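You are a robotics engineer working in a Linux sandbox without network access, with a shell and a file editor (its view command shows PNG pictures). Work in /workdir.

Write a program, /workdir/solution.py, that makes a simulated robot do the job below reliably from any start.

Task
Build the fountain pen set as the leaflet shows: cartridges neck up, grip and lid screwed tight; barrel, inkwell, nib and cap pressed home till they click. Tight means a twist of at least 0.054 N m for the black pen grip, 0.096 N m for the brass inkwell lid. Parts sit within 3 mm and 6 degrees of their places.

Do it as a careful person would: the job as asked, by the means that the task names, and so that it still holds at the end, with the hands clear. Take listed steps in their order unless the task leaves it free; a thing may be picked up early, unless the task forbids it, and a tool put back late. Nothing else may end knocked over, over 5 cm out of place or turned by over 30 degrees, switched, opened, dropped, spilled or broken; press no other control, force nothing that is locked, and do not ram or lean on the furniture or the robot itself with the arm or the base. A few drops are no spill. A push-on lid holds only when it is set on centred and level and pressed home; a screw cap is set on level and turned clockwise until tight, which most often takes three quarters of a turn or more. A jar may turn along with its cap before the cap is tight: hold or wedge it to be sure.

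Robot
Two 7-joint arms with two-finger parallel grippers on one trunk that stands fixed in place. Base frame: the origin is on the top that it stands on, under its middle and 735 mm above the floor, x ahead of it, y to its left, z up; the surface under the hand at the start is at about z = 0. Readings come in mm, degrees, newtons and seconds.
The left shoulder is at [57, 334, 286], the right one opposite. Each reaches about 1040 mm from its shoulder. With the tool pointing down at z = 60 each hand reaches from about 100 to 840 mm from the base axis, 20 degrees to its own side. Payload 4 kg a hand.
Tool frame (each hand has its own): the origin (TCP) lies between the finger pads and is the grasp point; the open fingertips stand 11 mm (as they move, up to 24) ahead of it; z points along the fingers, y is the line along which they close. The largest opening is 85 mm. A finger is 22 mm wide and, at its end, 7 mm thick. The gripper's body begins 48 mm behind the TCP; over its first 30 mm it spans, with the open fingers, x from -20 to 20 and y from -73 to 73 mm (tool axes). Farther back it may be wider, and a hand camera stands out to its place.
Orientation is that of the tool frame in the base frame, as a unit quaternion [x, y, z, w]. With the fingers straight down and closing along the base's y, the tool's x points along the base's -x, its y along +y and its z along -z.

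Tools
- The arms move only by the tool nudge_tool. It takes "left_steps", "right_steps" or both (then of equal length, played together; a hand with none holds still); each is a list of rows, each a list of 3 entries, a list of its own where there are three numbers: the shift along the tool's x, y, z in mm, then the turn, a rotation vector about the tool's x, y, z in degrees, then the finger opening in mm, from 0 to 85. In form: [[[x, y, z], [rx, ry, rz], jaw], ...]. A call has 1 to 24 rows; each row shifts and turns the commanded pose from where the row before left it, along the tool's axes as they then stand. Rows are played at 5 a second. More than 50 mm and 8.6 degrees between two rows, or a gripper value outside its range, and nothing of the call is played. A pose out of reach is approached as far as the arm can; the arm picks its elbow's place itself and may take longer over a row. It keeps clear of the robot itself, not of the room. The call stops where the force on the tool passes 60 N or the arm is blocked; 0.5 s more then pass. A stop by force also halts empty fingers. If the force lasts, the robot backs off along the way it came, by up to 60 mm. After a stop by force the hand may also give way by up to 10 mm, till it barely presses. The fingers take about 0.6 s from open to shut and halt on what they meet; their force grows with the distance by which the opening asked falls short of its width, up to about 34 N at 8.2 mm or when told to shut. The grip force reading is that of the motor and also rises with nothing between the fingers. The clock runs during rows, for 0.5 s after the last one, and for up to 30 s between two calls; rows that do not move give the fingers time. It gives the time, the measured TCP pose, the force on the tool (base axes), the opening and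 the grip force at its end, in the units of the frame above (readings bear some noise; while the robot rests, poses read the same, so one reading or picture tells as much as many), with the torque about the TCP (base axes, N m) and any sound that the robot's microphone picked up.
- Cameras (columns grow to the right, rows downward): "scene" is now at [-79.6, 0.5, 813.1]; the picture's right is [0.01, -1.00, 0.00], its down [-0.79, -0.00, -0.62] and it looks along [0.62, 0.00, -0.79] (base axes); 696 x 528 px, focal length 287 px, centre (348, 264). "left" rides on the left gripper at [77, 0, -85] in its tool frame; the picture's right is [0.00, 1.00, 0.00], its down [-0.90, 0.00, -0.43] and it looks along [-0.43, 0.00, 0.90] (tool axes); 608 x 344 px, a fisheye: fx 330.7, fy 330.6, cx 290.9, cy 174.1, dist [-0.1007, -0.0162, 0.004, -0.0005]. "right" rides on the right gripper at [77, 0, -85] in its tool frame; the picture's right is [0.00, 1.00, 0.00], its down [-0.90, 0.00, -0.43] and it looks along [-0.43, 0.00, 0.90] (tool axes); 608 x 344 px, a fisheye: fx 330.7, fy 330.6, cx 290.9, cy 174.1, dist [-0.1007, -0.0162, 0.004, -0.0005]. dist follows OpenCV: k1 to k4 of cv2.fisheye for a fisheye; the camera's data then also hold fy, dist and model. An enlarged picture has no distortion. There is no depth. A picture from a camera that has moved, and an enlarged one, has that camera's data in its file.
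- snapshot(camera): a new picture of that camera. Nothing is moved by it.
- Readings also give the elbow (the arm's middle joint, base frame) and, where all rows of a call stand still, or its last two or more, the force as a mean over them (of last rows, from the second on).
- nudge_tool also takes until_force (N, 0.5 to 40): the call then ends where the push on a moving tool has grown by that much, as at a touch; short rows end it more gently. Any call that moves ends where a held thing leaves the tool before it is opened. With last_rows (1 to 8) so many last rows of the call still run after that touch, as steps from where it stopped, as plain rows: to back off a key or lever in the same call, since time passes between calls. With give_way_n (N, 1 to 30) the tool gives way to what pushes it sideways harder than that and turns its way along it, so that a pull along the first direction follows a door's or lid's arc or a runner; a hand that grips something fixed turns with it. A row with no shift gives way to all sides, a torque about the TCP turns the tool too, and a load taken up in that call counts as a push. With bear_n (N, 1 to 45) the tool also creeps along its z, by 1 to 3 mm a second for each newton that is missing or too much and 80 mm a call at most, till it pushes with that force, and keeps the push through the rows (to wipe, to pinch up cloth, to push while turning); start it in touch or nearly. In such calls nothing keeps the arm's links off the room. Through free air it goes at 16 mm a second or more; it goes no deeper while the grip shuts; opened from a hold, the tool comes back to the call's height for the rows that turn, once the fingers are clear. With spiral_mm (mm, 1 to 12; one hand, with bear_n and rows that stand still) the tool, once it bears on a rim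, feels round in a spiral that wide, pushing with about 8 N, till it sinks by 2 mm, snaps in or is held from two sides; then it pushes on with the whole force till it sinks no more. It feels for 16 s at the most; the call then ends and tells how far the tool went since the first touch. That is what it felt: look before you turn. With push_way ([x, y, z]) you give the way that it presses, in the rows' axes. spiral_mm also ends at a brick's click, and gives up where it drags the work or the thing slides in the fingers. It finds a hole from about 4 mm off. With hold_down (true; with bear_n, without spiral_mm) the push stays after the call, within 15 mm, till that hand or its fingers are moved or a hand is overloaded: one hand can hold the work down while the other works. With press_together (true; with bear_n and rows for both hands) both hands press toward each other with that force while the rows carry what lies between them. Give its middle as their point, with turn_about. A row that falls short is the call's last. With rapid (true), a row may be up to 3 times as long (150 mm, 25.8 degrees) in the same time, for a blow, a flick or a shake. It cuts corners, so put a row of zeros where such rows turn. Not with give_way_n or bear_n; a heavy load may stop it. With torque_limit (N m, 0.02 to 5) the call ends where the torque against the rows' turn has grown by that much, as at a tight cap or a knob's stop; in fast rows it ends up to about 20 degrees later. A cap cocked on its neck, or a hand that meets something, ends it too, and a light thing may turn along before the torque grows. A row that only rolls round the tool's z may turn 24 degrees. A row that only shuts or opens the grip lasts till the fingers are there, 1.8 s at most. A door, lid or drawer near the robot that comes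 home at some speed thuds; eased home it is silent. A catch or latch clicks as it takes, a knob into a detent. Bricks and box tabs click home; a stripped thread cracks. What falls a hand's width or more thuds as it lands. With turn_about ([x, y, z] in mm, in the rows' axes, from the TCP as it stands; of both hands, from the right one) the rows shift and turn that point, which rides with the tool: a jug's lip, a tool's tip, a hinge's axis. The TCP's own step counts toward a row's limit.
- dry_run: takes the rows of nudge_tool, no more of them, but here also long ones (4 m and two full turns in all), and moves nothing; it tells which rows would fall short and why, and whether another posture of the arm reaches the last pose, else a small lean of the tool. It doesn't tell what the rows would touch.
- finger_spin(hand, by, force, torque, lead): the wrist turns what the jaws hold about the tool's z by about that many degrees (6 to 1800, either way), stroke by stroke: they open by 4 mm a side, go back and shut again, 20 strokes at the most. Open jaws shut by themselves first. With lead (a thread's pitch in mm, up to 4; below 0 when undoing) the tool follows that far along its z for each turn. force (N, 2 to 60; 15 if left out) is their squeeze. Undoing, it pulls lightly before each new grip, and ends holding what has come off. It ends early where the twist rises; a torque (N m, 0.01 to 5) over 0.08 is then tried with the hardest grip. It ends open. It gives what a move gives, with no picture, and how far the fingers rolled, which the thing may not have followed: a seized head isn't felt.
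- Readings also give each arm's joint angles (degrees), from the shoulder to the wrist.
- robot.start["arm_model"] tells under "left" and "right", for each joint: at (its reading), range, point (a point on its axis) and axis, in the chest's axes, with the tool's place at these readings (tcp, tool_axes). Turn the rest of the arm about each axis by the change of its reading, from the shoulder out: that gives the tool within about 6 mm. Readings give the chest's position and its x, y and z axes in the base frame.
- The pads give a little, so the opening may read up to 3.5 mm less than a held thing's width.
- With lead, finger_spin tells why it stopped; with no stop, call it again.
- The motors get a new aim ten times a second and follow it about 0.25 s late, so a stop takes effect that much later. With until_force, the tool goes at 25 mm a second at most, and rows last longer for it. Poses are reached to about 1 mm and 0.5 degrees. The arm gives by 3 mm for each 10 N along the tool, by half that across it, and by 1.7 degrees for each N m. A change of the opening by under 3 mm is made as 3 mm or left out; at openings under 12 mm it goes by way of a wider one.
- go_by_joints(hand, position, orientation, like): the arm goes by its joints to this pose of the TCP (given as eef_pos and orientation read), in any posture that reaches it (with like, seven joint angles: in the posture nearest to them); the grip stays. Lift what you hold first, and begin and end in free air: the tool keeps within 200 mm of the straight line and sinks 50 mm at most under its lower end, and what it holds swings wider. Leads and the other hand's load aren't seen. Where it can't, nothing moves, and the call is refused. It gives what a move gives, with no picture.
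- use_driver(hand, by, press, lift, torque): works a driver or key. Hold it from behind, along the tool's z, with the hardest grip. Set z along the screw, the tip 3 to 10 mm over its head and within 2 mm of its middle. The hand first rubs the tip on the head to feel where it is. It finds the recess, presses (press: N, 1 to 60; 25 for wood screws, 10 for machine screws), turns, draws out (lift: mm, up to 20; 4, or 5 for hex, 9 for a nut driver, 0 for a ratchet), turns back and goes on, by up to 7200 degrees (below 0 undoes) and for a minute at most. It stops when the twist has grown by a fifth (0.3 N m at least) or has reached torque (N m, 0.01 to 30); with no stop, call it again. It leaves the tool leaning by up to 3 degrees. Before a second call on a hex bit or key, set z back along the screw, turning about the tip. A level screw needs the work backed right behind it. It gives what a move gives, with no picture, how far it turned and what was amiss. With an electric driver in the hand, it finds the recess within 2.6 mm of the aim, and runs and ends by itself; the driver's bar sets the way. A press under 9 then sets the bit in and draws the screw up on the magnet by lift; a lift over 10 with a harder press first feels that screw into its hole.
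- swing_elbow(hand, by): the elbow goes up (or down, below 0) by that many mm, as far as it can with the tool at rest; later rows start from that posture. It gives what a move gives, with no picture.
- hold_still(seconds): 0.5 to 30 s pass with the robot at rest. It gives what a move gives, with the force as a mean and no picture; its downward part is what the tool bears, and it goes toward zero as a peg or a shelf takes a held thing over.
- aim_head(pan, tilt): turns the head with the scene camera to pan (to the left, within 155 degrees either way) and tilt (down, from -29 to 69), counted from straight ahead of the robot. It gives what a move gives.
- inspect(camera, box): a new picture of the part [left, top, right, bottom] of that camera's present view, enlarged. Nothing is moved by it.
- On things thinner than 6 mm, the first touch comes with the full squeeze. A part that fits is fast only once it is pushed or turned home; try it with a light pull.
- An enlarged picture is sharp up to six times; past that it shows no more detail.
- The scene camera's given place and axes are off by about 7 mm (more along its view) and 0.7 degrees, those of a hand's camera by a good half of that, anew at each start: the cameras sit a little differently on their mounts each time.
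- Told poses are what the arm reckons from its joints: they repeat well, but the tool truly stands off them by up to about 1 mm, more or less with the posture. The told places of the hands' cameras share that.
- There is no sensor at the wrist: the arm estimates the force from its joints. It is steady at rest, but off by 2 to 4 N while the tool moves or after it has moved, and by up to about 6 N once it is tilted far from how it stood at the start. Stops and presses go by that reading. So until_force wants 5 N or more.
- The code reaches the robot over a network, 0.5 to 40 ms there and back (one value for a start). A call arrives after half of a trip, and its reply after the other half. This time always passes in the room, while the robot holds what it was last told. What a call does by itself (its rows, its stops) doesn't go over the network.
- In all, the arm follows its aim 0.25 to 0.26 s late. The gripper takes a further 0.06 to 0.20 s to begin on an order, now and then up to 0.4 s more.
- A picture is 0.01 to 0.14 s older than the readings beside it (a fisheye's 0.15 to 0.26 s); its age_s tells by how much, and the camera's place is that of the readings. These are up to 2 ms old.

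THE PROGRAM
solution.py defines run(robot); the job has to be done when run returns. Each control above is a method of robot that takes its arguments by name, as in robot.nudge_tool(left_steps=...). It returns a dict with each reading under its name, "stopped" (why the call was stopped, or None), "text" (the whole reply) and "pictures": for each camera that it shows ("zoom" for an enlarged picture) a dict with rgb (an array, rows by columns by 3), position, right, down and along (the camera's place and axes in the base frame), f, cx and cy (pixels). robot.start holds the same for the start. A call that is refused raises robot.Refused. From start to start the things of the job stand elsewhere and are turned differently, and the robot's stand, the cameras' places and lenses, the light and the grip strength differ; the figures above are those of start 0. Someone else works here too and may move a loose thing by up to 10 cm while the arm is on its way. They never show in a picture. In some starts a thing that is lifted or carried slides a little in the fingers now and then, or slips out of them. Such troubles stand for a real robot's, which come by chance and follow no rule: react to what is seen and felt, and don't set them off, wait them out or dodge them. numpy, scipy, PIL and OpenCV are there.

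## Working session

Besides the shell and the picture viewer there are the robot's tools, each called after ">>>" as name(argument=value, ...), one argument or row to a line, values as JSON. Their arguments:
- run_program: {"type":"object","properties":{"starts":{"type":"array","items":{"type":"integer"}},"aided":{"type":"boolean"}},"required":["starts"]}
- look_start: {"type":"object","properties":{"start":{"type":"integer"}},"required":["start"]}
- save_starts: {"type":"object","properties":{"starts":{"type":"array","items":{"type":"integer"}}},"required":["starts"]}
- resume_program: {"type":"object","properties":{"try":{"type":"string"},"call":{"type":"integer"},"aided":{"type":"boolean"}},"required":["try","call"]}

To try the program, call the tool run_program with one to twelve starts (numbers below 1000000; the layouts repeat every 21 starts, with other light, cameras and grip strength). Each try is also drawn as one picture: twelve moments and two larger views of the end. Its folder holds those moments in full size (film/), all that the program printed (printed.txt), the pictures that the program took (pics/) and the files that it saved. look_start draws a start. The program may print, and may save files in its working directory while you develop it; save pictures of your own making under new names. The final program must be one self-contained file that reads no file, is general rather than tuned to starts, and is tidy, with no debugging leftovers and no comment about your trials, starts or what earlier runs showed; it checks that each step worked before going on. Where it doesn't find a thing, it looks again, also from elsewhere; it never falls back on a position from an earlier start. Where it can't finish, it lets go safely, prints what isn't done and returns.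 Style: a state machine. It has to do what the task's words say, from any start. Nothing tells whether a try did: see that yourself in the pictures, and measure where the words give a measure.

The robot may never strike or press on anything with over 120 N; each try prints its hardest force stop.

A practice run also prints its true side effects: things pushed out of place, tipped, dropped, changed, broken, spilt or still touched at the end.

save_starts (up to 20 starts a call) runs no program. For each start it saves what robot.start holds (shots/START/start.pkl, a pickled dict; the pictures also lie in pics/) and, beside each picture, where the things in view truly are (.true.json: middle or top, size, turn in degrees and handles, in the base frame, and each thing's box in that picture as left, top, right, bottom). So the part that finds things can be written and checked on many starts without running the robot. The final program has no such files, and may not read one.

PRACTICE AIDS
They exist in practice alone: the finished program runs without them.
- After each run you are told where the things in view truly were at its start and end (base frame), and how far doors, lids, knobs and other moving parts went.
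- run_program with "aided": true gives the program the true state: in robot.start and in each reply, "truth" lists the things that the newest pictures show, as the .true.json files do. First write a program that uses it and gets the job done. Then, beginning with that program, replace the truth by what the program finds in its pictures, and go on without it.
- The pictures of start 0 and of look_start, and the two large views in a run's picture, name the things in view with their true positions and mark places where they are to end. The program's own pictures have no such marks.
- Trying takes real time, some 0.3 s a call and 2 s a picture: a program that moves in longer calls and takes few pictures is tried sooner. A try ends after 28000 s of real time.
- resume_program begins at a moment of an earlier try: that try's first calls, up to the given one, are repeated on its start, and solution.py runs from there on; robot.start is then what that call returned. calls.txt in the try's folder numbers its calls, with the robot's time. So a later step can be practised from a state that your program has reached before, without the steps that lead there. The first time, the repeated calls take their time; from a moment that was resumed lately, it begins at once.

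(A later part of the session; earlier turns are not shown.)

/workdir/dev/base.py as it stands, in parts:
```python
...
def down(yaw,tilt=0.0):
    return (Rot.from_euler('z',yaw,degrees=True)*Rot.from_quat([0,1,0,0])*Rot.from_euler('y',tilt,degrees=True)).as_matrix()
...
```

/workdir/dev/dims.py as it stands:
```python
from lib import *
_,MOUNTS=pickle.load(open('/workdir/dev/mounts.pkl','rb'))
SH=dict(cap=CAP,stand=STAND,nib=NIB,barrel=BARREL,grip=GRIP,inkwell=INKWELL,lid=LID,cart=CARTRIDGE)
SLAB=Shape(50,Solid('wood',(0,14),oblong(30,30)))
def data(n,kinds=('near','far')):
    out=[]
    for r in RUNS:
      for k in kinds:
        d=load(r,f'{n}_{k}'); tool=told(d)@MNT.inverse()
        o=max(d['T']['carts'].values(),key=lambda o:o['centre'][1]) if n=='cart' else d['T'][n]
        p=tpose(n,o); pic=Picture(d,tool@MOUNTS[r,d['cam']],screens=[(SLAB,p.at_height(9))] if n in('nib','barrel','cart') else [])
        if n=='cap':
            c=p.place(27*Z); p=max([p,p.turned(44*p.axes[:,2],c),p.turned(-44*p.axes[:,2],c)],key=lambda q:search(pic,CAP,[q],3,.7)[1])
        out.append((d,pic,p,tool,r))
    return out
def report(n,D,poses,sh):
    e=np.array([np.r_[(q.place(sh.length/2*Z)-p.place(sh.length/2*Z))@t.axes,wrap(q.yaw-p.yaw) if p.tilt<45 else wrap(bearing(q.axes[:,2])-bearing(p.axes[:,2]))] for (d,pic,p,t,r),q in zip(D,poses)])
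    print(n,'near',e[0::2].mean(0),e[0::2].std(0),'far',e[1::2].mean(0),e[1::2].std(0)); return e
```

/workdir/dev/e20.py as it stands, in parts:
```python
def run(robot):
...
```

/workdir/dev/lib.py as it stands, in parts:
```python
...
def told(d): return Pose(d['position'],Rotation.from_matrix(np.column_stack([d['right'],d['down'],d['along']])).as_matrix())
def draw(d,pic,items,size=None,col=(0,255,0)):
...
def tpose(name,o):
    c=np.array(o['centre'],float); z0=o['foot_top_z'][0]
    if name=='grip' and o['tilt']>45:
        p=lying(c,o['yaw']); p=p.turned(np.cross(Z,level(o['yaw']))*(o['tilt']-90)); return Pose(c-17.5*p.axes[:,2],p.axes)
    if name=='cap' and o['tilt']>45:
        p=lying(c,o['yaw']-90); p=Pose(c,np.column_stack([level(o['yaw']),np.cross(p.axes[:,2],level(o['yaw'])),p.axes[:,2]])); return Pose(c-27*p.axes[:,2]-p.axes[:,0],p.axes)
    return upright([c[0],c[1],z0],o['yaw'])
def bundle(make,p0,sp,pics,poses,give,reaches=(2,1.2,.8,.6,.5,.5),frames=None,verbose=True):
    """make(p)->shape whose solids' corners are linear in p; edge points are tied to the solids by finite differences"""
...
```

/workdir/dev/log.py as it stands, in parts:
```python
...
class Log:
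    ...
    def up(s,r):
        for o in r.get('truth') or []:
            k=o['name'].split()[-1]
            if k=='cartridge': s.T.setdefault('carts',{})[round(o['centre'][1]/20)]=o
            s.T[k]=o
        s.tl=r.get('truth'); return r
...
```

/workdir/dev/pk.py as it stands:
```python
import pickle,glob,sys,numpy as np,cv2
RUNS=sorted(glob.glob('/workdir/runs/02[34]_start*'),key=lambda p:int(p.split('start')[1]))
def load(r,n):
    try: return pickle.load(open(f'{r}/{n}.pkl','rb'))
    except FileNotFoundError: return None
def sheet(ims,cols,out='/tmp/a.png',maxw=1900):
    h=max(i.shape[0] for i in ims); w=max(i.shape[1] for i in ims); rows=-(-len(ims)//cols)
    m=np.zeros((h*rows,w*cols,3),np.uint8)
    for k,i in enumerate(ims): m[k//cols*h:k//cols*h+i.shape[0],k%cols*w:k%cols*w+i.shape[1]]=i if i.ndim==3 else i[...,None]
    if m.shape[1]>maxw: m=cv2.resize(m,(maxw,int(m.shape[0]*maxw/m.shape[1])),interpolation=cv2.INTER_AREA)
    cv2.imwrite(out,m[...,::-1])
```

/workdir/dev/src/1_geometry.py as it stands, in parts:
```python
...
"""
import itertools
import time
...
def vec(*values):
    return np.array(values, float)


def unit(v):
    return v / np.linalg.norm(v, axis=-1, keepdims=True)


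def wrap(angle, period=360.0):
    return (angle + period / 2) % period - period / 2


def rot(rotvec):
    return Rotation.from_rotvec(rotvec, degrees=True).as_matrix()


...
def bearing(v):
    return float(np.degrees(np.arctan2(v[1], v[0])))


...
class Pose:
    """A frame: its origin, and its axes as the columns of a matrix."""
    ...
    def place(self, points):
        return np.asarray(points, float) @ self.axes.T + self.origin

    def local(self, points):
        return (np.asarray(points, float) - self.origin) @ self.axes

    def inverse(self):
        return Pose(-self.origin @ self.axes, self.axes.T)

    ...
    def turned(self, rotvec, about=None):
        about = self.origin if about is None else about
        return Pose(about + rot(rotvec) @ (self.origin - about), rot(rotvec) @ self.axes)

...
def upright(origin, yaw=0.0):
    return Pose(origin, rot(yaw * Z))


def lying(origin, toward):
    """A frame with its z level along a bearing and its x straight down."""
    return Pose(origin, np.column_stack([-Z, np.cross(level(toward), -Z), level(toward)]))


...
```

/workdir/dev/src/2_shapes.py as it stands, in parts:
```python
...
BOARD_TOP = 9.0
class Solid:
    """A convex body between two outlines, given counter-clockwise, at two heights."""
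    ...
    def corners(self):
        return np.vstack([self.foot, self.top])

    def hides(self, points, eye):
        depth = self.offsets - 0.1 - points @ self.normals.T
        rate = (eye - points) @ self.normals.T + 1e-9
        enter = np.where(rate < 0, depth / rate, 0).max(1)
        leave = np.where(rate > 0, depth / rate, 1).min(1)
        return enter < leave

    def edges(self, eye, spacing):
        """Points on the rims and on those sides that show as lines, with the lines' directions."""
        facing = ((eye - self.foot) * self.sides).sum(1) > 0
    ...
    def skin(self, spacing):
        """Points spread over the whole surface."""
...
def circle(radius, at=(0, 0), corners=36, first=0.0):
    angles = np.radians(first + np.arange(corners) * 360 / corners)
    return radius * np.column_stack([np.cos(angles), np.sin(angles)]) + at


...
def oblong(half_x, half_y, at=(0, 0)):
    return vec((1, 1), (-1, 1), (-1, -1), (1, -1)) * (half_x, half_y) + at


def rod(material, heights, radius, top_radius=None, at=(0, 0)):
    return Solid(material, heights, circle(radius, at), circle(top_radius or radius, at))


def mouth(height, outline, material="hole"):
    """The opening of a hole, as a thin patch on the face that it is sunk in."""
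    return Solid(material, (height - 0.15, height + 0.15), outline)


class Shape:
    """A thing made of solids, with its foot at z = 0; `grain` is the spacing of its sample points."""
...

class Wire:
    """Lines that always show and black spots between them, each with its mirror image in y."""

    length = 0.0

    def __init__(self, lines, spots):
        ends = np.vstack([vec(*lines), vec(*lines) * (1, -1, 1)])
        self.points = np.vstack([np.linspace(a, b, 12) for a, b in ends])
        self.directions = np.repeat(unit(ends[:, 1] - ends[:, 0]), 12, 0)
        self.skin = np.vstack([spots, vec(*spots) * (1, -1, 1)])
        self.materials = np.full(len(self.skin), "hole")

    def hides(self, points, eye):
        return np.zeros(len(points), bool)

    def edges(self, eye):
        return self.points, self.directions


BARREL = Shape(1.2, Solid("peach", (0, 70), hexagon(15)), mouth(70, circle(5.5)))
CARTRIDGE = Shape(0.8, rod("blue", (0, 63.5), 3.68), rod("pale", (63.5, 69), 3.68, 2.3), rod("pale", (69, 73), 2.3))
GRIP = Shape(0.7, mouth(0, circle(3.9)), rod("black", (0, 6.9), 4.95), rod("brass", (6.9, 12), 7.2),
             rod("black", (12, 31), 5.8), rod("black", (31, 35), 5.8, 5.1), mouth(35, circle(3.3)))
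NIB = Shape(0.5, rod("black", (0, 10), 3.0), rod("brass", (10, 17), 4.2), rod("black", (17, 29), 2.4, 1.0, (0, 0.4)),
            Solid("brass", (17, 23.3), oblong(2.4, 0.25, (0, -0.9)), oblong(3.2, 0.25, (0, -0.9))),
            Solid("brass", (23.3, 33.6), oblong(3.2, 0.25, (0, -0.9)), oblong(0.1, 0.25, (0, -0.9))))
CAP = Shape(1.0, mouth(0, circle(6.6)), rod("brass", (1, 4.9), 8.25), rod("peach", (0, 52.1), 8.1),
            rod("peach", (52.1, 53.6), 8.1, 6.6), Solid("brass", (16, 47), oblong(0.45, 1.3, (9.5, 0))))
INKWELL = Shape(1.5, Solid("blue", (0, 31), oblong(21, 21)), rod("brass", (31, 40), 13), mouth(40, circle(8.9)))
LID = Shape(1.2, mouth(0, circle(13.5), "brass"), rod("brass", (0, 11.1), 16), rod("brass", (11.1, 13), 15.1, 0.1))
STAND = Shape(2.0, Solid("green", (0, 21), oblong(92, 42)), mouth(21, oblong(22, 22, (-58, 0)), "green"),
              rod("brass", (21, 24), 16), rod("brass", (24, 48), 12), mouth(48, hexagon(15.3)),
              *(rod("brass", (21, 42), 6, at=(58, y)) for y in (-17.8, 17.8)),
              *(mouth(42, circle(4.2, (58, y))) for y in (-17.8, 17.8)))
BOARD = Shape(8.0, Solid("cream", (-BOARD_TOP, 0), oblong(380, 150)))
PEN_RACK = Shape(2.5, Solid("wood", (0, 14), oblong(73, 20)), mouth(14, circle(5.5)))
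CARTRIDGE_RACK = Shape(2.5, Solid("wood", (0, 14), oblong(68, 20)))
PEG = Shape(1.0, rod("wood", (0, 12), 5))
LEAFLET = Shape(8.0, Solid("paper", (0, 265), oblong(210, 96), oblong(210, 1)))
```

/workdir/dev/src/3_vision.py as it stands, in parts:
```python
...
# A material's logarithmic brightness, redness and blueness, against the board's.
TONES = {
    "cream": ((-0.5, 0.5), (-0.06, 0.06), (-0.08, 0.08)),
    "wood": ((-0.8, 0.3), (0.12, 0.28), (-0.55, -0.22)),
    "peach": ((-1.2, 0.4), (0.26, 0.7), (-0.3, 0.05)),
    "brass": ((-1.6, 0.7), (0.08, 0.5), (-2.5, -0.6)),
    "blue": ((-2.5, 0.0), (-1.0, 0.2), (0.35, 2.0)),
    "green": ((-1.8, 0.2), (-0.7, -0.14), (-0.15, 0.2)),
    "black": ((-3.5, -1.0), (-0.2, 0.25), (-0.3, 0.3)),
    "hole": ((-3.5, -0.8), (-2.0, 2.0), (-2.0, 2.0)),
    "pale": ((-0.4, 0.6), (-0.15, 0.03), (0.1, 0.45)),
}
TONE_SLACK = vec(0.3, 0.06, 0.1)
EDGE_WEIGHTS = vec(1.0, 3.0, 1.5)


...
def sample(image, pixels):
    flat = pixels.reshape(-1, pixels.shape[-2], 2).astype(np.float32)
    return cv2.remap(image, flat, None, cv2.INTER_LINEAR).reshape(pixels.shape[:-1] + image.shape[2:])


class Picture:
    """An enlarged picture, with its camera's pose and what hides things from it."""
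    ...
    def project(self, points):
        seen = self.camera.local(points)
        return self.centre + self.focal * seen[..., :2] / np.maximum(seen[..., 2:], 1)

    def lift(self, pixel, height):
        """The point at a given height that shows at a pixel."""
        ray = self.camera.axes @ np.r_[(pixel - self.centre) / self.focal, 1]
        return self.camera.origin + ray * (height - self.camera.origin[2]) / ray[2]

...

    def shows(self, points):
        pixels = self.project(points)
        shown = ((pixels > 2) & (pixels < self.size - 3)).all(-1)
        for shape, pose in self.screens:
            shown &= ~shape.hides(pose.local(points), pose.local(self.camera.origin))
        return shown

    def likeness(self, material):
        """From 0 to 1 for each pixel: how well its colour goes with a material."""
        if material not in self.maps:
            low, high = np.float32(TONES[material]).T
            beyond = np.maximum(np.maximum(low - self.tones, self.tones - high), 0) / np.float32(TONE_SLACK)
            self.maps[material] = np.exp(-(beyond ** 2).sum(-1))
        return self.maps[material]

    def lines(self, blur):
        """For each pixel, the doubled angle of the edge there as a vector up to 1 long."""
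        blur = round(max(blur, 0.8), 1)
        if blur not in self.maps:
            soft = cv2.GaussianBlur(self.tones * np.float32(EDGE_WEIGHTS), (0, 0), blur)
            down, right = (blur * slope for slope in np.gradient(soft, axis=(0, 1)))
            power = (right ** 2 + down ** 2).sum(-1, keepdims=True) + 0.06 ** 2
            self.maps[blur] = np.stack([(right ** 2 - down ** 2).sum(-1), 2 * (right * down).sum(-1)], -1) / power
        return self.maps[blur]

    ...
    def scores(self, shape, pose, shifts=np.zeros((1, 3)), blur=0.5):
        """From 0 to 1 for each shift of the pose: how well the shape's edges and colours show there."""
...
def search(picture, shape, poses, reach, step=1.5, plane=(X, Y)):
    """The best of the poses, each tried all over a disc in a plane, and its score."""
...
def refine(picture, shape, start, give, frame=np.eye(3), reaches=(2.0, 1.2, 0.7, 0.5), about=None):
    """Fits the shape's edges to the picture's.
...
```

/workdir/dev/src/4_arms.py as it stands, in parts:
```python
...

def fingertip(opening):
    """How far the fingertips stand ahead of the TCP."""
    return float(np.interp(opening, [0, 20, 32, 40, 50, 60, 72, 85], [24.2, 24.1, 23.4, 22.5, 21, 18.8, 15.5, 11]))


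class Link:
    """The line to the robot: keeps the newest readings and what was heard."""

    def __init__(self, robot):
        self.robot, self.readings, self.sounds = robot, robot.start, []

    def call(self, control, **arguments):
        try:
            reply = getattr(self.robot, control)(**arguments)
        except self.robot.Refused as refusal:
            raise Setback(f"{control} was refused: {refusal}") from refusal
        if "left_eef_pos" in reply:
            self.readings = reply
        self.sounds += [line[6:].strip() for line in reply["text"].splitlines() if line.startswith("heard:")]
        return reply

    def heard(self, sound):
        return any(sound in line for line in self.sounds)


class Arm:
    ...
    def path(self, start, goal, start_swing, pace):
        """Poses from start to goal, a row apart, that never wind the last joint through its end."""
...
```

```bash
cd /workdir/dev; python3 - <<'E'
s=open('src/2_shapes.py').read()
s=s.replace('oblong(73, 20)), mouth(14, circle(5.5)))','oblong(73.6, 20)), mouth(14, circle(6)))').replace('rod("wood", (0, 12), 5)','rod("wood", (0, 11.5), 5.1)').replace('oblong(68, 20)','oblong(69, 20)')
open('src/2_shapes.py','w').write(s)
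s=open('src/3_vision.py').read()
a=s.index('TONES = {'); b=s.index('EDGE_WEIGHTS')
s=s[:a]+'''TONES = {
    "cream": ((-0.5, 0.5), (-0.02, 0.02), (-0.03, 0.03)),
    "paper": ((-0.6, 0.6), (-0.1, 0.0), (0.02, 0.2)),
    "wood": ((-0.8, 0.2), (0.12, 0.21), (-0.38, -0.18)),
    "peach": ((-1.0, 0.3), (0.24, 0.45), (-0.32, -0.05)),
    "brass": ((-1.5, 0.6), (0.05, 0.38), (-1.6, -0.45)),
    "blue": ((-1.8, 0.0), (-0.6, 0.2), (0.25, 1.3)),
    "green": ((-1.4, 0.3), (-0.45, -0.09), (-0.1, 0.12)),
    "black": ((-3.5, -1.0), (-0.08, 0.18), (-0.25, 0.15)),
    "hole": ((-4.0, -0.9), (-2.0, 2.0), (-2.0, 2.0)),
    "pale": ((-0.5, 0.4), (-0.1, 0.02), (0.09, 0.25)),
}
TONE_SLACK = vec(0.3, 0.04, 0.08)
'''+s[b:]
open('src/3_vision.py','w').write(s)
E
cat > /tmp/t.py <<'E'
import sys; sys.path.insert(0,'/workdir/dev')
from dims import *
def cartrack(p):
    a,b,h,x,y,a2,px,py,bx,by=p; return Shape(3, Solid("wood", (0, h), oblong(a, b,(x,y))),Solid("wood", (0, h), oblong(a2, b,(-125,70))),rod('wood',(0,11.5),5.1,at=(px,py)),Solid('cream',(-9,0),oblong(bx,by)))
P=[];Q=[];DD=[]; p=[69,20,14,202,-70,73.6,-260.3,15,380,150]
for r in RUNS:
  for n in('sl','sr'):
    d=load(r,n); pic=Picture(d,told(d)); b=d['T']['board']; B=upright(b['centre'][:2]+[9],b['yaw']); sh=cartrack(p)
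    q=refine(pic,sh,search(pic,sh,[B],25,2)[0],vec(10,10,10,1,1,1),reaches=(8,5,3,2)); P.append(pic); Q.append(q); DD.append(d)
p,q=bundle(cartrack,p,[3,.1,.1,3,.1,.3,2,2,.1,.1],P,Q,vec(5,5,5,1,1,1),reaches=(4,3,2,2))
ims=[]
for k in(0,1,10,11):
    pic=P[k]; sh=cartrack(p); m=pic.shows(q[k].place(sh.skin))&(sh.materials=='cream')&(sh.skin[:,2]>-.1); tone=np.median(sample(pic.tones,pic.project(q[k].place(sh.skin[m]))),0)
    pc=Picture(DD[k],told(DD[k]),tone); col=dict(wood=(120,80,0),peach=(255,0,255),brass=(255,255,0),blue=(0,0,255),green=(0,200,0),black=(255,0,0),pale=(0,255,255),cream=(60,60,60),paper=(150,150,150))
    im=sum(pc.likeness(m)[...,None]*np.array(c) for m,c in col.items()); ims.append(np.clip(im,0,255).astype(np.uint8))
sheet(ims,2)
E
python3 /tmp/t.py
```

```text
[  70.02   19.89   14.    201.92  -69.91   73.65 -260.58   14.46  380.01  149.95] 
 +- [0.14 0.05 0.08 0.3  0.07 0.21 0.54 0.65 0.1  0.08] med res 0.184
```

View /tmp/a.png

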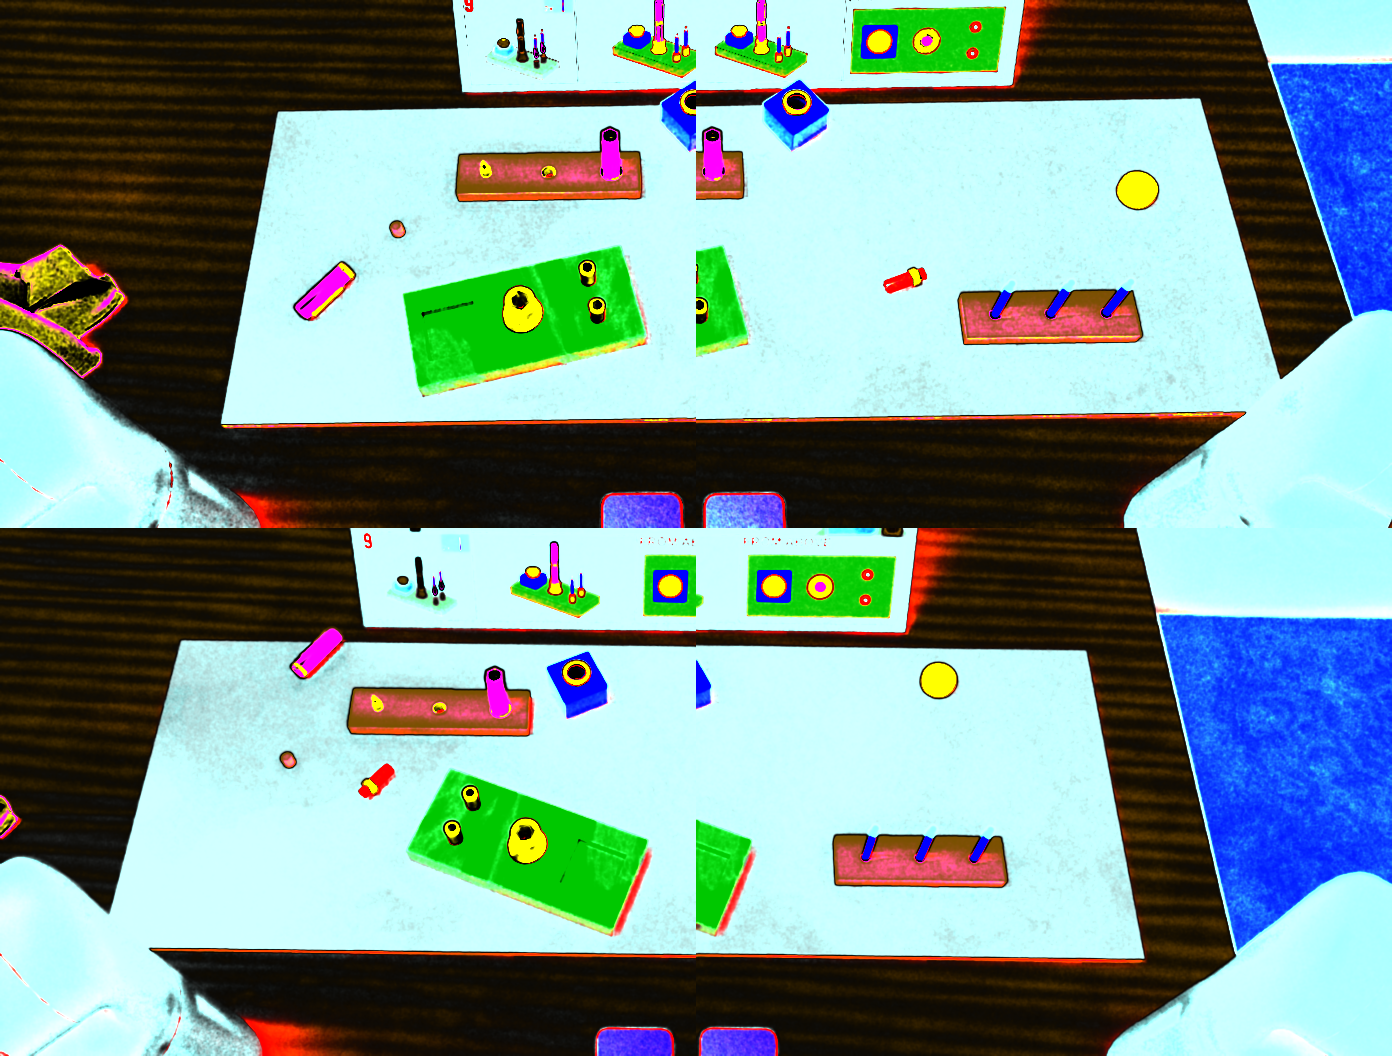

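```bash
cd /workdir/dev; python3 - <<'E'
s=open('src/2_shapes.py').read()
s=s.replace('oblong(69, 20)','oblong(70, 20)').replace('Solid("paper"','Solid("cream"')
s=s.replace('''class Wire:''','''class Group:
    """Shapes that keep their poses to one another."""

    def __init__(self, members):
        self.members = list(members)
        self.corners = np.vstack([pose.place(shape.corners) for shape, pose in self.members])
        self.length = self.corners[:, 2].max()
        self.skin = np.vstack([pose.place(shape.skin) for shape, pose in self.members])
        self.materials = np.concatenate([shape.materials for shape, _ in self.members])

    def hides(self, points, eye):
        return np.any([shape.hides(pose.local(points), pose.local(eye)) for shape, pose in self.members], 0)

    def edges(self, eye):
        lines = [(pose, *shape.edges(pose.local(eye))) for shape, pose in self.members]
        points = np.vstack([pose.place(points) for pose, points, _ in lines])
        shown = ~self.hides(points, eye)
        return points[shown], np.vstack([directions @ pose.axes.T for pose, _, directions in lines])[shown]


class Wire:''')
s=s.replace('''    def hides(self, points, eye):
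        return np.any([solid.hides(points, eye) for solid in self.solids], 0)
''','''    def hides(self, points, eye):
        middle = self.length / 2 * Z
        rays = unit(eye - points)
        near = np.linalg.norm(np.cross(middle - points, rays), axis=1) < np.linalg.norm(self.corners - middle, axis=1).max()
        hidden = np.zeros(len(points), bool)
        if near.any():
            hidden[near] = np.any([solid.hides(points[near], eye) for solid in self.solids], 0)
        return hidden
''')
s=s.rstrip()+'''

OPEN_HAND = Wire(lines=[((9.4, 43.65, 9.82), (9.4, 48.65, 9.82)), ((7, 42.65, 11), (-7, 42.65, 11)),
                        ((-10.9, 42.65, 6), (-10.9, 42.65, -24)), ((-10.9, 42.95, -26.3), (-10.9, 44.95, -26.3)),
                        ((10.9, 44.65, -26.3), (10.9, 47.15, -26.3)), ((10.9, 44.23, 6), (10.9, 44.23, -22)),
                        ((10.9, 49.32, 7), (10.9, 49.32, -12)), ((10.68, 8.4, -48.76), (10.68, 14.7, -48.76)),
                        ((10.68, 1.56, -50.45), (10.68, 7.04, -48.97)), ((10.68, 15.26, -49.3), (10.68, 15.26, -51.3))],
                 spots=[(x, 42.65, z) for x in (-8, 0, 8) for z in (-22, -8, 7)])


def fingertip(opening):
    """How far the fingertips stand ahead of the TCP."""
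    return float(np.interp(opening, [0, 20, 32, 40, 50, 60, 72, 85], [24.2, 24.1, 23.4, 22.5, 21, 18.8, 15.5, 11]))


def hand_boxes(opening):
    """The hand as boxes in the tool frame, each as its spans in x, y and z; the fingers come first."""
    inner, tip = opening / 2, fingertip(opening)
    finger = [((-11, 11), (inner, inner + 6.7), (tip - 37.4, tip)),
              ((-7.5, 7.5), (inner + 6.7, inner + 13), (-20, tip - 6)),
              ((-14, 14), (inner + 5, inner + 34), (-40, tip - 42))]
    mirrored = [(xs, (-ys[1], -ys[0]), zs) for xs, ys, zs in finger]
    return finger + mirrored + [
        ((-20, 20), (-74, 74), (-80, -44)), ((-38, 38), (-42, 42), (-140, -80)), ((-55, -30), (-15, 15), (-120, -84)),
        ((37, 99), (-14, 14), (-122, -83)), ((-47, 80), (-47, 47), (-200, -140))]


def finger_shapes(opening):
    return Shape(20.0, *(Solid("black", zs, oblong(np.ptp(xs) / 2, np.ptp(ys) / 2, (np.mean(xs), np.mean(ys))))
                         for xs, ys, zs in hand_boxes(opening)[:6]))


'''
open('src/2_shapes.py','w').write(s)
s=open('src/4_arms.py').read()
a=s.index('def fingertip'); b=s.index('class Link'); s=s[:a]+s[b:]
open('src/4_arms.py','w').write(s)
s=open('src/3_vision.py').read()
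s=s.replace('''    "cream": ((-0.5, 0.5), (-0.02, 0.02), (-0.03, 0.03)),
    "paper": ((-0.6, 0.6), (-0.1, 0.0), (0.02, 0.2)),
''','''    "cream": ((-0.5, 0.5), (-0.06, 0.02), (-0.03, 0.12)),
''')
open('src/3_vision.py','w').write(s)
E
cat > src/5_world.py <<'E'
# ------------------------------------------------------------------- world

@dataclass(frozen=True)
class Kind:
    """What is known of a loose thing."""
    shape: Shape
    colour: str             # the material that gives it away
    symmetry: float         # the turn after which it is the same again; 0 if it is round
    width: float = 0.0      # between the pads, held from above
    pinch: float = 0.0      # the height of the fingertips on it, held from above
    headings: tuple = ()    # where the hand's camera may be, seen from it; none if anywhere
    waist: float = 0.0      # the height on it of the pads' middle, held crosswise


KINDS = {
    "stand": Kind(STAND, "green", 360),
    "inkwell": Kind(INKWELL, "blue", 90, 42.0, 14.0, (0, 90, 180, 270), 8.0),
    "lid": Kind(LID, "brass", 0, 32.0, 2.0),
    "barrel": Kind(BARREL, "peach", 60, 15.0, 36.0, (30, 90, 150, 210, 270, 330), 20.0),
    "cap": Kind(CAP, "peach", 360, 16.2, 22.0, (0, 15, -15, 30, -30, 45, -45), 4.0),
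    "grip": Kind(GRIP, "black", 0, 11.6, 19.0, (), 5.0),
    "cartridge": Kind(CARTRIDGE, "blue", 0, 7.4, 38.0, (), 22.0),
    "nib": Kind(NIB, "brass", 360, 8.4, 12.0, (), -2.0),
}
FIXTURES = {
    "board": (BOARD, Pose()),
    "pen rack": (PEN_RACK, Pose((-125, 70, 0))),
    "cartridge rack": (CARTRIDGE_RACK, Pose((202, -70, 0))),
    "peg": (PEG, Pose((-260.4, 14.8, 0))),
}
RACKED = {"barrel": (-70, 70, 0), "nib": (-180, 70, 4),
          "cartridge 1": (157, -70, 0), "cartridge 2": (202, -70, 0), "cartridge 3": (247, -70, 0)}
LOOSE = ["stand", "inkwell", "lid", "barrel", "cap", "grip", "cartridge 1", "cartridge 2", "cartridge 3", "nib"]
SEEN = 0.5
AT_REST = vec(5, 5, 0.5, 0.2, 0.2, 5)


def kind_of(name):
    return KINDS[name.split()[0]]


def middle_of(shape, pose):
    return pose.place(shape.length / 2 * Z)


class Relief:
    """The height of what stands on the table, cell by cell."""

    CELL, CORNER, SIZE = 2.0, vec(-100, -800), (500, 800)

    def __init__(self, things):
        self.heights, self.widened = np.zeros(self.SIZE, np.float32), {}
        for shape, pose in things:
            for solid in shape.solids:
                cells = self.cells(pose.place(solid.corners))
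                area = tuple(slice(low, high + 1) for low, high in zip(cells.min(0), cells.max(0)))
                spots = np.moveaxis(np.mgrid[area], 0, -1) * self.CELL + self.CORNER
                normals = solid.normals @ pose.axes.T
                limits = (solid.offsets + normals @ pose.origin - spots @ normals[:, :2].T) / (normals[:, 2] + 1e-9)
                top = limits[..., normals[:, 2] > -1e-9].min(-1)
                bottom = limits[..., normals[:, 2] <= -1e-9].max(-1)
                self.heights[area] = np.maximum(self.heights[area], np.where(top > bottom, top, 0))

    def cells(self, points):
        return np.clip(np.round((points[..., :2] - self.CORNER) / self.CELL).astype(int), 0, np.array(self.SIZE) - 1)

    def under(self, points, margin=0):
        """The greatest height within the margin of each point."""
        if margin not in self.widened:
            across = 2 * round(margin / self.CELL) + 1
            self.widened[margin] = cv2.dilate(self.heights, cv2.getStructuringElement(cv2.MORPH_ELLIPSE, (across, across)))
        cells = self.cells(points)
        return self.widened[margin][cells[..., 0], cells[..., 1]]


class World:
    """Where things are: fixtures and loose things in the base frame, built-in parts in the stand's."""

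    def __init__(self):
        self.fixed, self.loose, self.built = {}, {}, {}

    def lay_board(self, board, leaflet):
        self.fixed = {name: (shape, board @ pose) for name, (shape, pose) in FIXTURES.items()}
        self.fixed["leaflet"] = (LEAFLET, leaflet)
        self.loose = {name: board @ Pose(spot) for name, spot in RACKED.items() if name not in self.built}

    @property
    def board(self):
        return self.fixed["board"][1]

    @property
    def stand(self):
        return self.loose["stand"]

    def shape(self, name):
        if name == "stand":
            return Group([(STAND, Pose()), *((kind_of(part).shape, pose) for part, pose in self.built.items())])
        return kind_of(name).shape

    def things(self, without=()):
        poses = dict(self.loose)
        if "stand" in poses and "stand" not in without:
            poses.update({name: self.stand @ pose for name, pose in self.built.items()})
        things = {**self.fixed, **{name: (kind_of(name).shape, pose) for name, pose in poses.items()}}
        return [thing for name, thing in things.items() if name not in without]

    def relief(self, without=()):
        return Relief(self.things(without))

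    def survey(self, pictures, wanted):
        """Confirms the loose things where they were, and searches the pictures for those that are gone."""
        names = [name for name in LOOSE if name not in self.built and name in wanted]
        for name in names:
            if name in self.loose:
                self.keep(name, *self.match(name, pictures, [self.loose[name]], 4.0))
        for name in names:
            if name not in self.loose:
                self.keep(name, *self.find(name, pictures))

    def keep(self, name, pose, score):
        self.loose[name] = pose
        if score < SEEN:
            del self.loose[name]

    def match(self, name, pictures, poses, reach):
        """The best fit near one of the poses, in the picture that shows most of it, and its score."""
        shape = self.shape(name)
        middle = middle_of(shape, poses[0])
        picture = max(pictures, key=lambda picture: picture.inset(middle)).screened(self.things([name]))
        pose, _ = search(picture, shape, poses, reach, step=max(1.5, reach / 9))
        if pose.tilt > 20 or kind_of(name).symmetry:
            middle = middle_of(shape, pose)
            pose, _ = search(picture, shape, [pose.turned(turn * Z, middle) for turn in (0, -3, 3, -6, 6)], 3.0, 1.0)
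        give = AT_REST * ((1, 1, 1, 1, 1, 1) if pose.tilt > 20 or kind_of(name).symmetry else (1, 1, 1, 1, 1, 0))
        pose = refine(picture, shape, pose, give)
        return pose, picture.scores(shape, pose)[0]

    def find(self, name, pictures):
        """Tries the thing in all its ways of resting on each patch of its colour that nothing else explains."""
        kind, relief = kind_of(name), self.relief()
        spots = []
        for picture in pictures:
            for pixel in picture.patches(kind.colour, self.things(), self.board.origin):
                spot = picture.lift(pixel, BOARD_TOP + 10)
                if np.all(np.abs(self.board.local(spot)[:2]) < (530, 270)) and not any(
                        np.linalg.norm(spot - other) < 8 for other, _, _ in spots):
                    spots.append((spot, picture, pixel))
        best = Pose(), 0.0
        for spot, picture, pixel in spots:
            floors = {BOARD_TOP} if name == "stand" else {
                round(float(relief.under(picture.lift(pixel, z)))) for z in (5, 15, 35)}
            for floor, attitudes in itertools.product([z for z in floors if z < 35], resting_attitudes(name)):
                poses = [resting_pose(kind.shape, axes, floor, picture, pixel) for axes in attitudes]
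                best = max(best, self.match(name, pictures, poses, 27 if name == "stand" else 12), key=lambda fit: fit[1])
        return best


def resting_attitudes(name):
    """Lists of a thing's axes: standing and, unless it is the stand, lying and upside down."""
    standing = [rot(yaw * Z) for yaw in np.arange(0, kind_of(name).symmetry or 1, 12)]
    if name == "stand":
        return [standing]
    upside_down = [axes @ rot(180 * X) for axes in standing]
    if name == "lid":
        return [standing, upside_down]
    roll = rot(60 * Z) if name == "cap" else np.eye(3)
    return [standing, upside_down, [lying((0, 0, 0), toward).axes @ roll for toward in range(0, 360, 12)]]


def resting_pose(shape, axes, floor, picture, pixel):
    """The shape on a floor, with its middle at a pixel."""
    middle = axes @ (shape.length / 2 * Z)
    height = floor - (shape.corners @ axes.T)[:, 2].min() + middle[2]
    return Pose(picture.lift(pixel, height) - middle, axes)


E
python3 - <<'E'
s=open('/workdir/dev/src/3_vision.py').read()
s=s.replace('''    def shows(self, points):''','''    def inset(self, point):
        """How far inside the picture's border a point shows, in pixels."""
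        pixel = self.project(point)
        return min(*pixel, *(self.size - pixel))

    def screened(self, things):
        """The same picture, with more things that may be in the way."""
        picture = copy.copy(self)
        picture.screens = self.screens + list(things)
        return picture

    def shows(self, points):''')
s=s.replace('''    def lines(self, blur):''','''    def patches(self, material, things, near):
        """The middles of the largest patches of a material, leaving out where known things show in that colour."""
        scale = self.scale(near)
        mask = (cv2.GaussianBlur(self.likeness(material), (0, 0), scale) > 0.5).astype(np.uint8)
        for shape, pose in [*self.screens, *things]:
            for solid in shape.solids:
                if solid.material in (material, "hole") or shape is LEAFLET:
                    hull = cv2.convexHull(np.clip(self.project(pose.place(solid.corners)), -9999, 9999).astype(np.int32))
                    cv2.fillConvexPoly(mask, hull, 0)
                    cv2.polylines(mask, [hull], True, 0, round(5 * scale) + 1)
        _, _, stats, middles = cv2.connectedComponentsWithStats(mask)
        areas = stats[1:, cv2.CC_STAT_AREA] / scale ** 2
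        return [middles[k + 1] for k in np.argsort(-areas)[:6] if areas[k] > 20]

    def lines(self, blur):''')
open('/workdir/dev/src/3_vision.py','w').write(s)
s=open('/workdir/dev/src/1_geometry.py').read()
s=s.replace('import itertools','import copy\nimport itertools')
open('/workdir/dev/src/1_geometry.py','w').write(s)
E
cat > tsurvey.py <<'E'
from lib import *
def scene(r):
    P=[]; d=load(r,'sl'); b=d['T']['board']; B=upright(b['centre'][:2]+[9],b['yaw']); G=Group(FIXTURES.values()); 
    for n in('sl','sr'):
        d=load(r,n); pic=Picture(d,told(d)); q=refine(pic,G,search(pic,G,[B],25,2)[0],vec(10,10,10,1,1,1),reaches=(8,5,3,2))
        g=q.place(BOARD.skin); g=g[pic.shows(g)]; tone=np.median(sample(pic.tones,pic.project(g)),0)
        P.append(Picture(d,B@q.inverse()@told(d),tone))
    l=d['T']['leaflet']; return P,B,upright(l['centre'][:2]+[0],l['yaw']),d
if __name__=='__main__':
  for r in RUNS:
    P,B,L,d=scene(r); w=World(); w.lay_board(B,L); sc={}; k=w.keep
    def keep(n,p,s): sc[n]=s; k(n,p,s)
    w.keep=keep; t0=time.time(); w.survey(P,LOOSE); t1=time.time(); s1=dict(sc); w.survey(P,LOOSE); out=[]
    for n in LOOSE:
        if n not in w.loose: out.append('%s MISSING %.2f'%(n,sc[n])); continue
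        if n.startswith('cart'): out.append('%.2f'%s1[n]); continue
        t=tpose(n,d['T'][n]); sh=kind_of(n).shape; q=w.loose[n]; sym=kind_of(n).symmetry
        a=wrap(q.yaw-t.yaw,sym or 1e-9) if t.tilt<45 else wrap(bearing(q.axes[:,2])-bearing(t.axes[:,2]))
        out.append('%s %.2f/%.1f/%.0f%s'%(n[:4],s1[n],np.linalg.norm(middle_of(sh,q)-middle_of(sh,t)),a,' TILT' if abs(q.tilt-t.tilt)>10 else ''))
    print(r[-4:],'%.1f %.1f'%(t1-t0,time.time()-t1),*out)
E
python3 tsurvey.py
```

```text
art1 30.7 0.7 stan 0.80/8.0/0 inkw 0.80/1.1/-0 lid 0.84/0.8/-0 barr 0.73/6.7/0 cap 0.62/10.9/-3 grip 0.63/1.0/1 0.66 0.69 0.69 nib 0.50/521.0/-113 TILT
art2 24.3 0.8 stan 0.76/5.5/-0 inkw 0.82/0.5/-0 lid 0.78/1.4/0 TILT barr 0.69/6.2/3 cap 0.64/5.5/-1 grip 0.61/5.5/-2 0.62 0.65 0.65 nib 0.54/6.0/9
art3 30.6 4.1 stan 0.79/8.2/0 inkw 0.79/0.7/1 lid 0.78/8.2/0 barr 0.68/8.0/0 cap 0.62/8.3/-0 grip 0.57/7.8/-2 0.64 0.66 0.65 nib MISSING 0.42
art4 26.7 7.0 stan 0.65/8.0/0 inkw 0.71/8.5/1 lid 0.80/1.2/0 barr 0.69/8.1/1 cap 0.63/8.6/1 grip 0.68/0.5/-0 0.68 0.70 0.70 nib MISSING 0.41
art5 23.7 3.2 stan 0.79/7.2/-0 inkw 0.77/1.2/-0 lid 0.78/1.1/0 barr 0.71/0.2/-2 cap 0.72/7.5/0 grip 0.54/12.7/178 0.67 0.70 0.69 nib MISSING 0.42
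art6 29.2 3.1 stan 0.76/0.6/0 inkw 0.73/0.4/-0 lid 0.78/0.7/-0 TILT barr 0.69/0.5/2 cap 0.69/0.5/0 grip 0.61/0.7/-3 0.62 0.65 0.64 nib MISSING 0.40
art7 41.6 0.7 stan 0.82/6.9/-0 inkw 0.75/1.1/-0 lid 0.78/1.6/0 barr 0.60/7.9/2 cap 0.58/7.8/-0 grip 0.72/8.3/2 0.64 0.63 0.67 nib 0.61/255.8/-92 TILT
art8 27.6 4.4 stan 0.80/8.4/0 inkw 0.81/2.0/-1 lid 0.82/1.0/-0 barr 0.73/6.4/0 cap 0.71/9.3/1 grip 0.75/1.6/2 0.64 0.65 0.65 nib MISSING 0.43
rt10 29.5 5.4 stan 0.79/8.0/0 inkw 0.80/0.8/-1 lid 0.78/0.8/-0 barr 0.71/6.7/2 cap 0.65/7.4/0 grip 0.63/0.2/-2 0.64 0.67 0.67 nib MISSING 0.44
rt11 18.3 0.7 stan 0.80/2.4/-0 inkw 0.77/0.4/0 lid 0.79/1.1/0 barr 0.72/0.3/-2 cap 0.59/193.6/-15 TILT grip 0.57/0.0/-1 0.67 0.69 0.69 nib 0.55/5.7/6
```

```bash
cd /workdir/dev; cat > /tmp/t.py <<'E'
import sys; sys.path.insert(0,'/workdir/dev')
from tsurvey import *
ims=[]
for r in (RUNS[0],RUNS[-1]):
    P,B,L,d=scene(r); G=Group(FIXTURES.values()); ims.append(draw(load(r,'sl'),P[0],[(G,B),(LEAFLET,L)]))
sheet(ims,2)
import cProfile,pstats
w=World(); w.lay_board(B,L); cProfile.run('w.survey(P,LOOSE)','/tmp/prof'); pstats.Stats('/tmp/prof').sort_stats('cumtime').print_stats(14)
E
python3 /tmp/t.py | tail -22 | cut -c1-150
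```

```text
         8890752 function calls (8878701 primitive calls) in 19.798 seconds

   Ordered by: cumulative time
   List reduced from 278 to 14 due to restriction <14>

   ncalls  tottime  percall  cumtime  percall filename:lineno(function)
        1    0.000    0.000   19.797   19.797 {built-in method builtins.exec}
        1    0.000    0.000   19.797   19.797 <string>:1(<module>)
        1    0.000    0.000   19.797   19.797 /workdir/dev/src/5_world.py:110(survey)
       65    0.002    0.000   19.657    0.302 /workdir/dev/src/5_world.py:125(match)
        5    0.002    0.000   19.282    3.856 /workdir/dev/src/5_world.py:138(find)
     1276    1.574    0.001   16.238    0.013 /workdir/dev/src/3_vision.py:110(scores)
      103    0.046    0.000   15.819    0.154 /workdir/dev/src/3_vision.py:140(search)
    39080    0.876    0.000    8.425    0.000 /workdir/dev/src/2_shapes.py:89(hides)
     2812    0.096    0.000    5.031    0.002 /workdir/dev/src/3_vision.py:63(shows)
     1536    0.037    0.000    4.774    0.003 /workdir/dev/src/3_vision.py:102(outline)
   341589    4.617    0.000    4.617    0.000 {method 'reduce' of 'numpy.ufunc' objects}
    23929    2.051    0.000    4.207    0.000 /workdir/dev/src/2_shapes.py:21(hides)
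    38648    2.506    0.000    3.742    0.000 /workdir/dev/src/3_vision.py:39(project)
       65    0.003    0.000    3.346    0.051 /workdir/dev/src/3_vision.py:149(refine)
```

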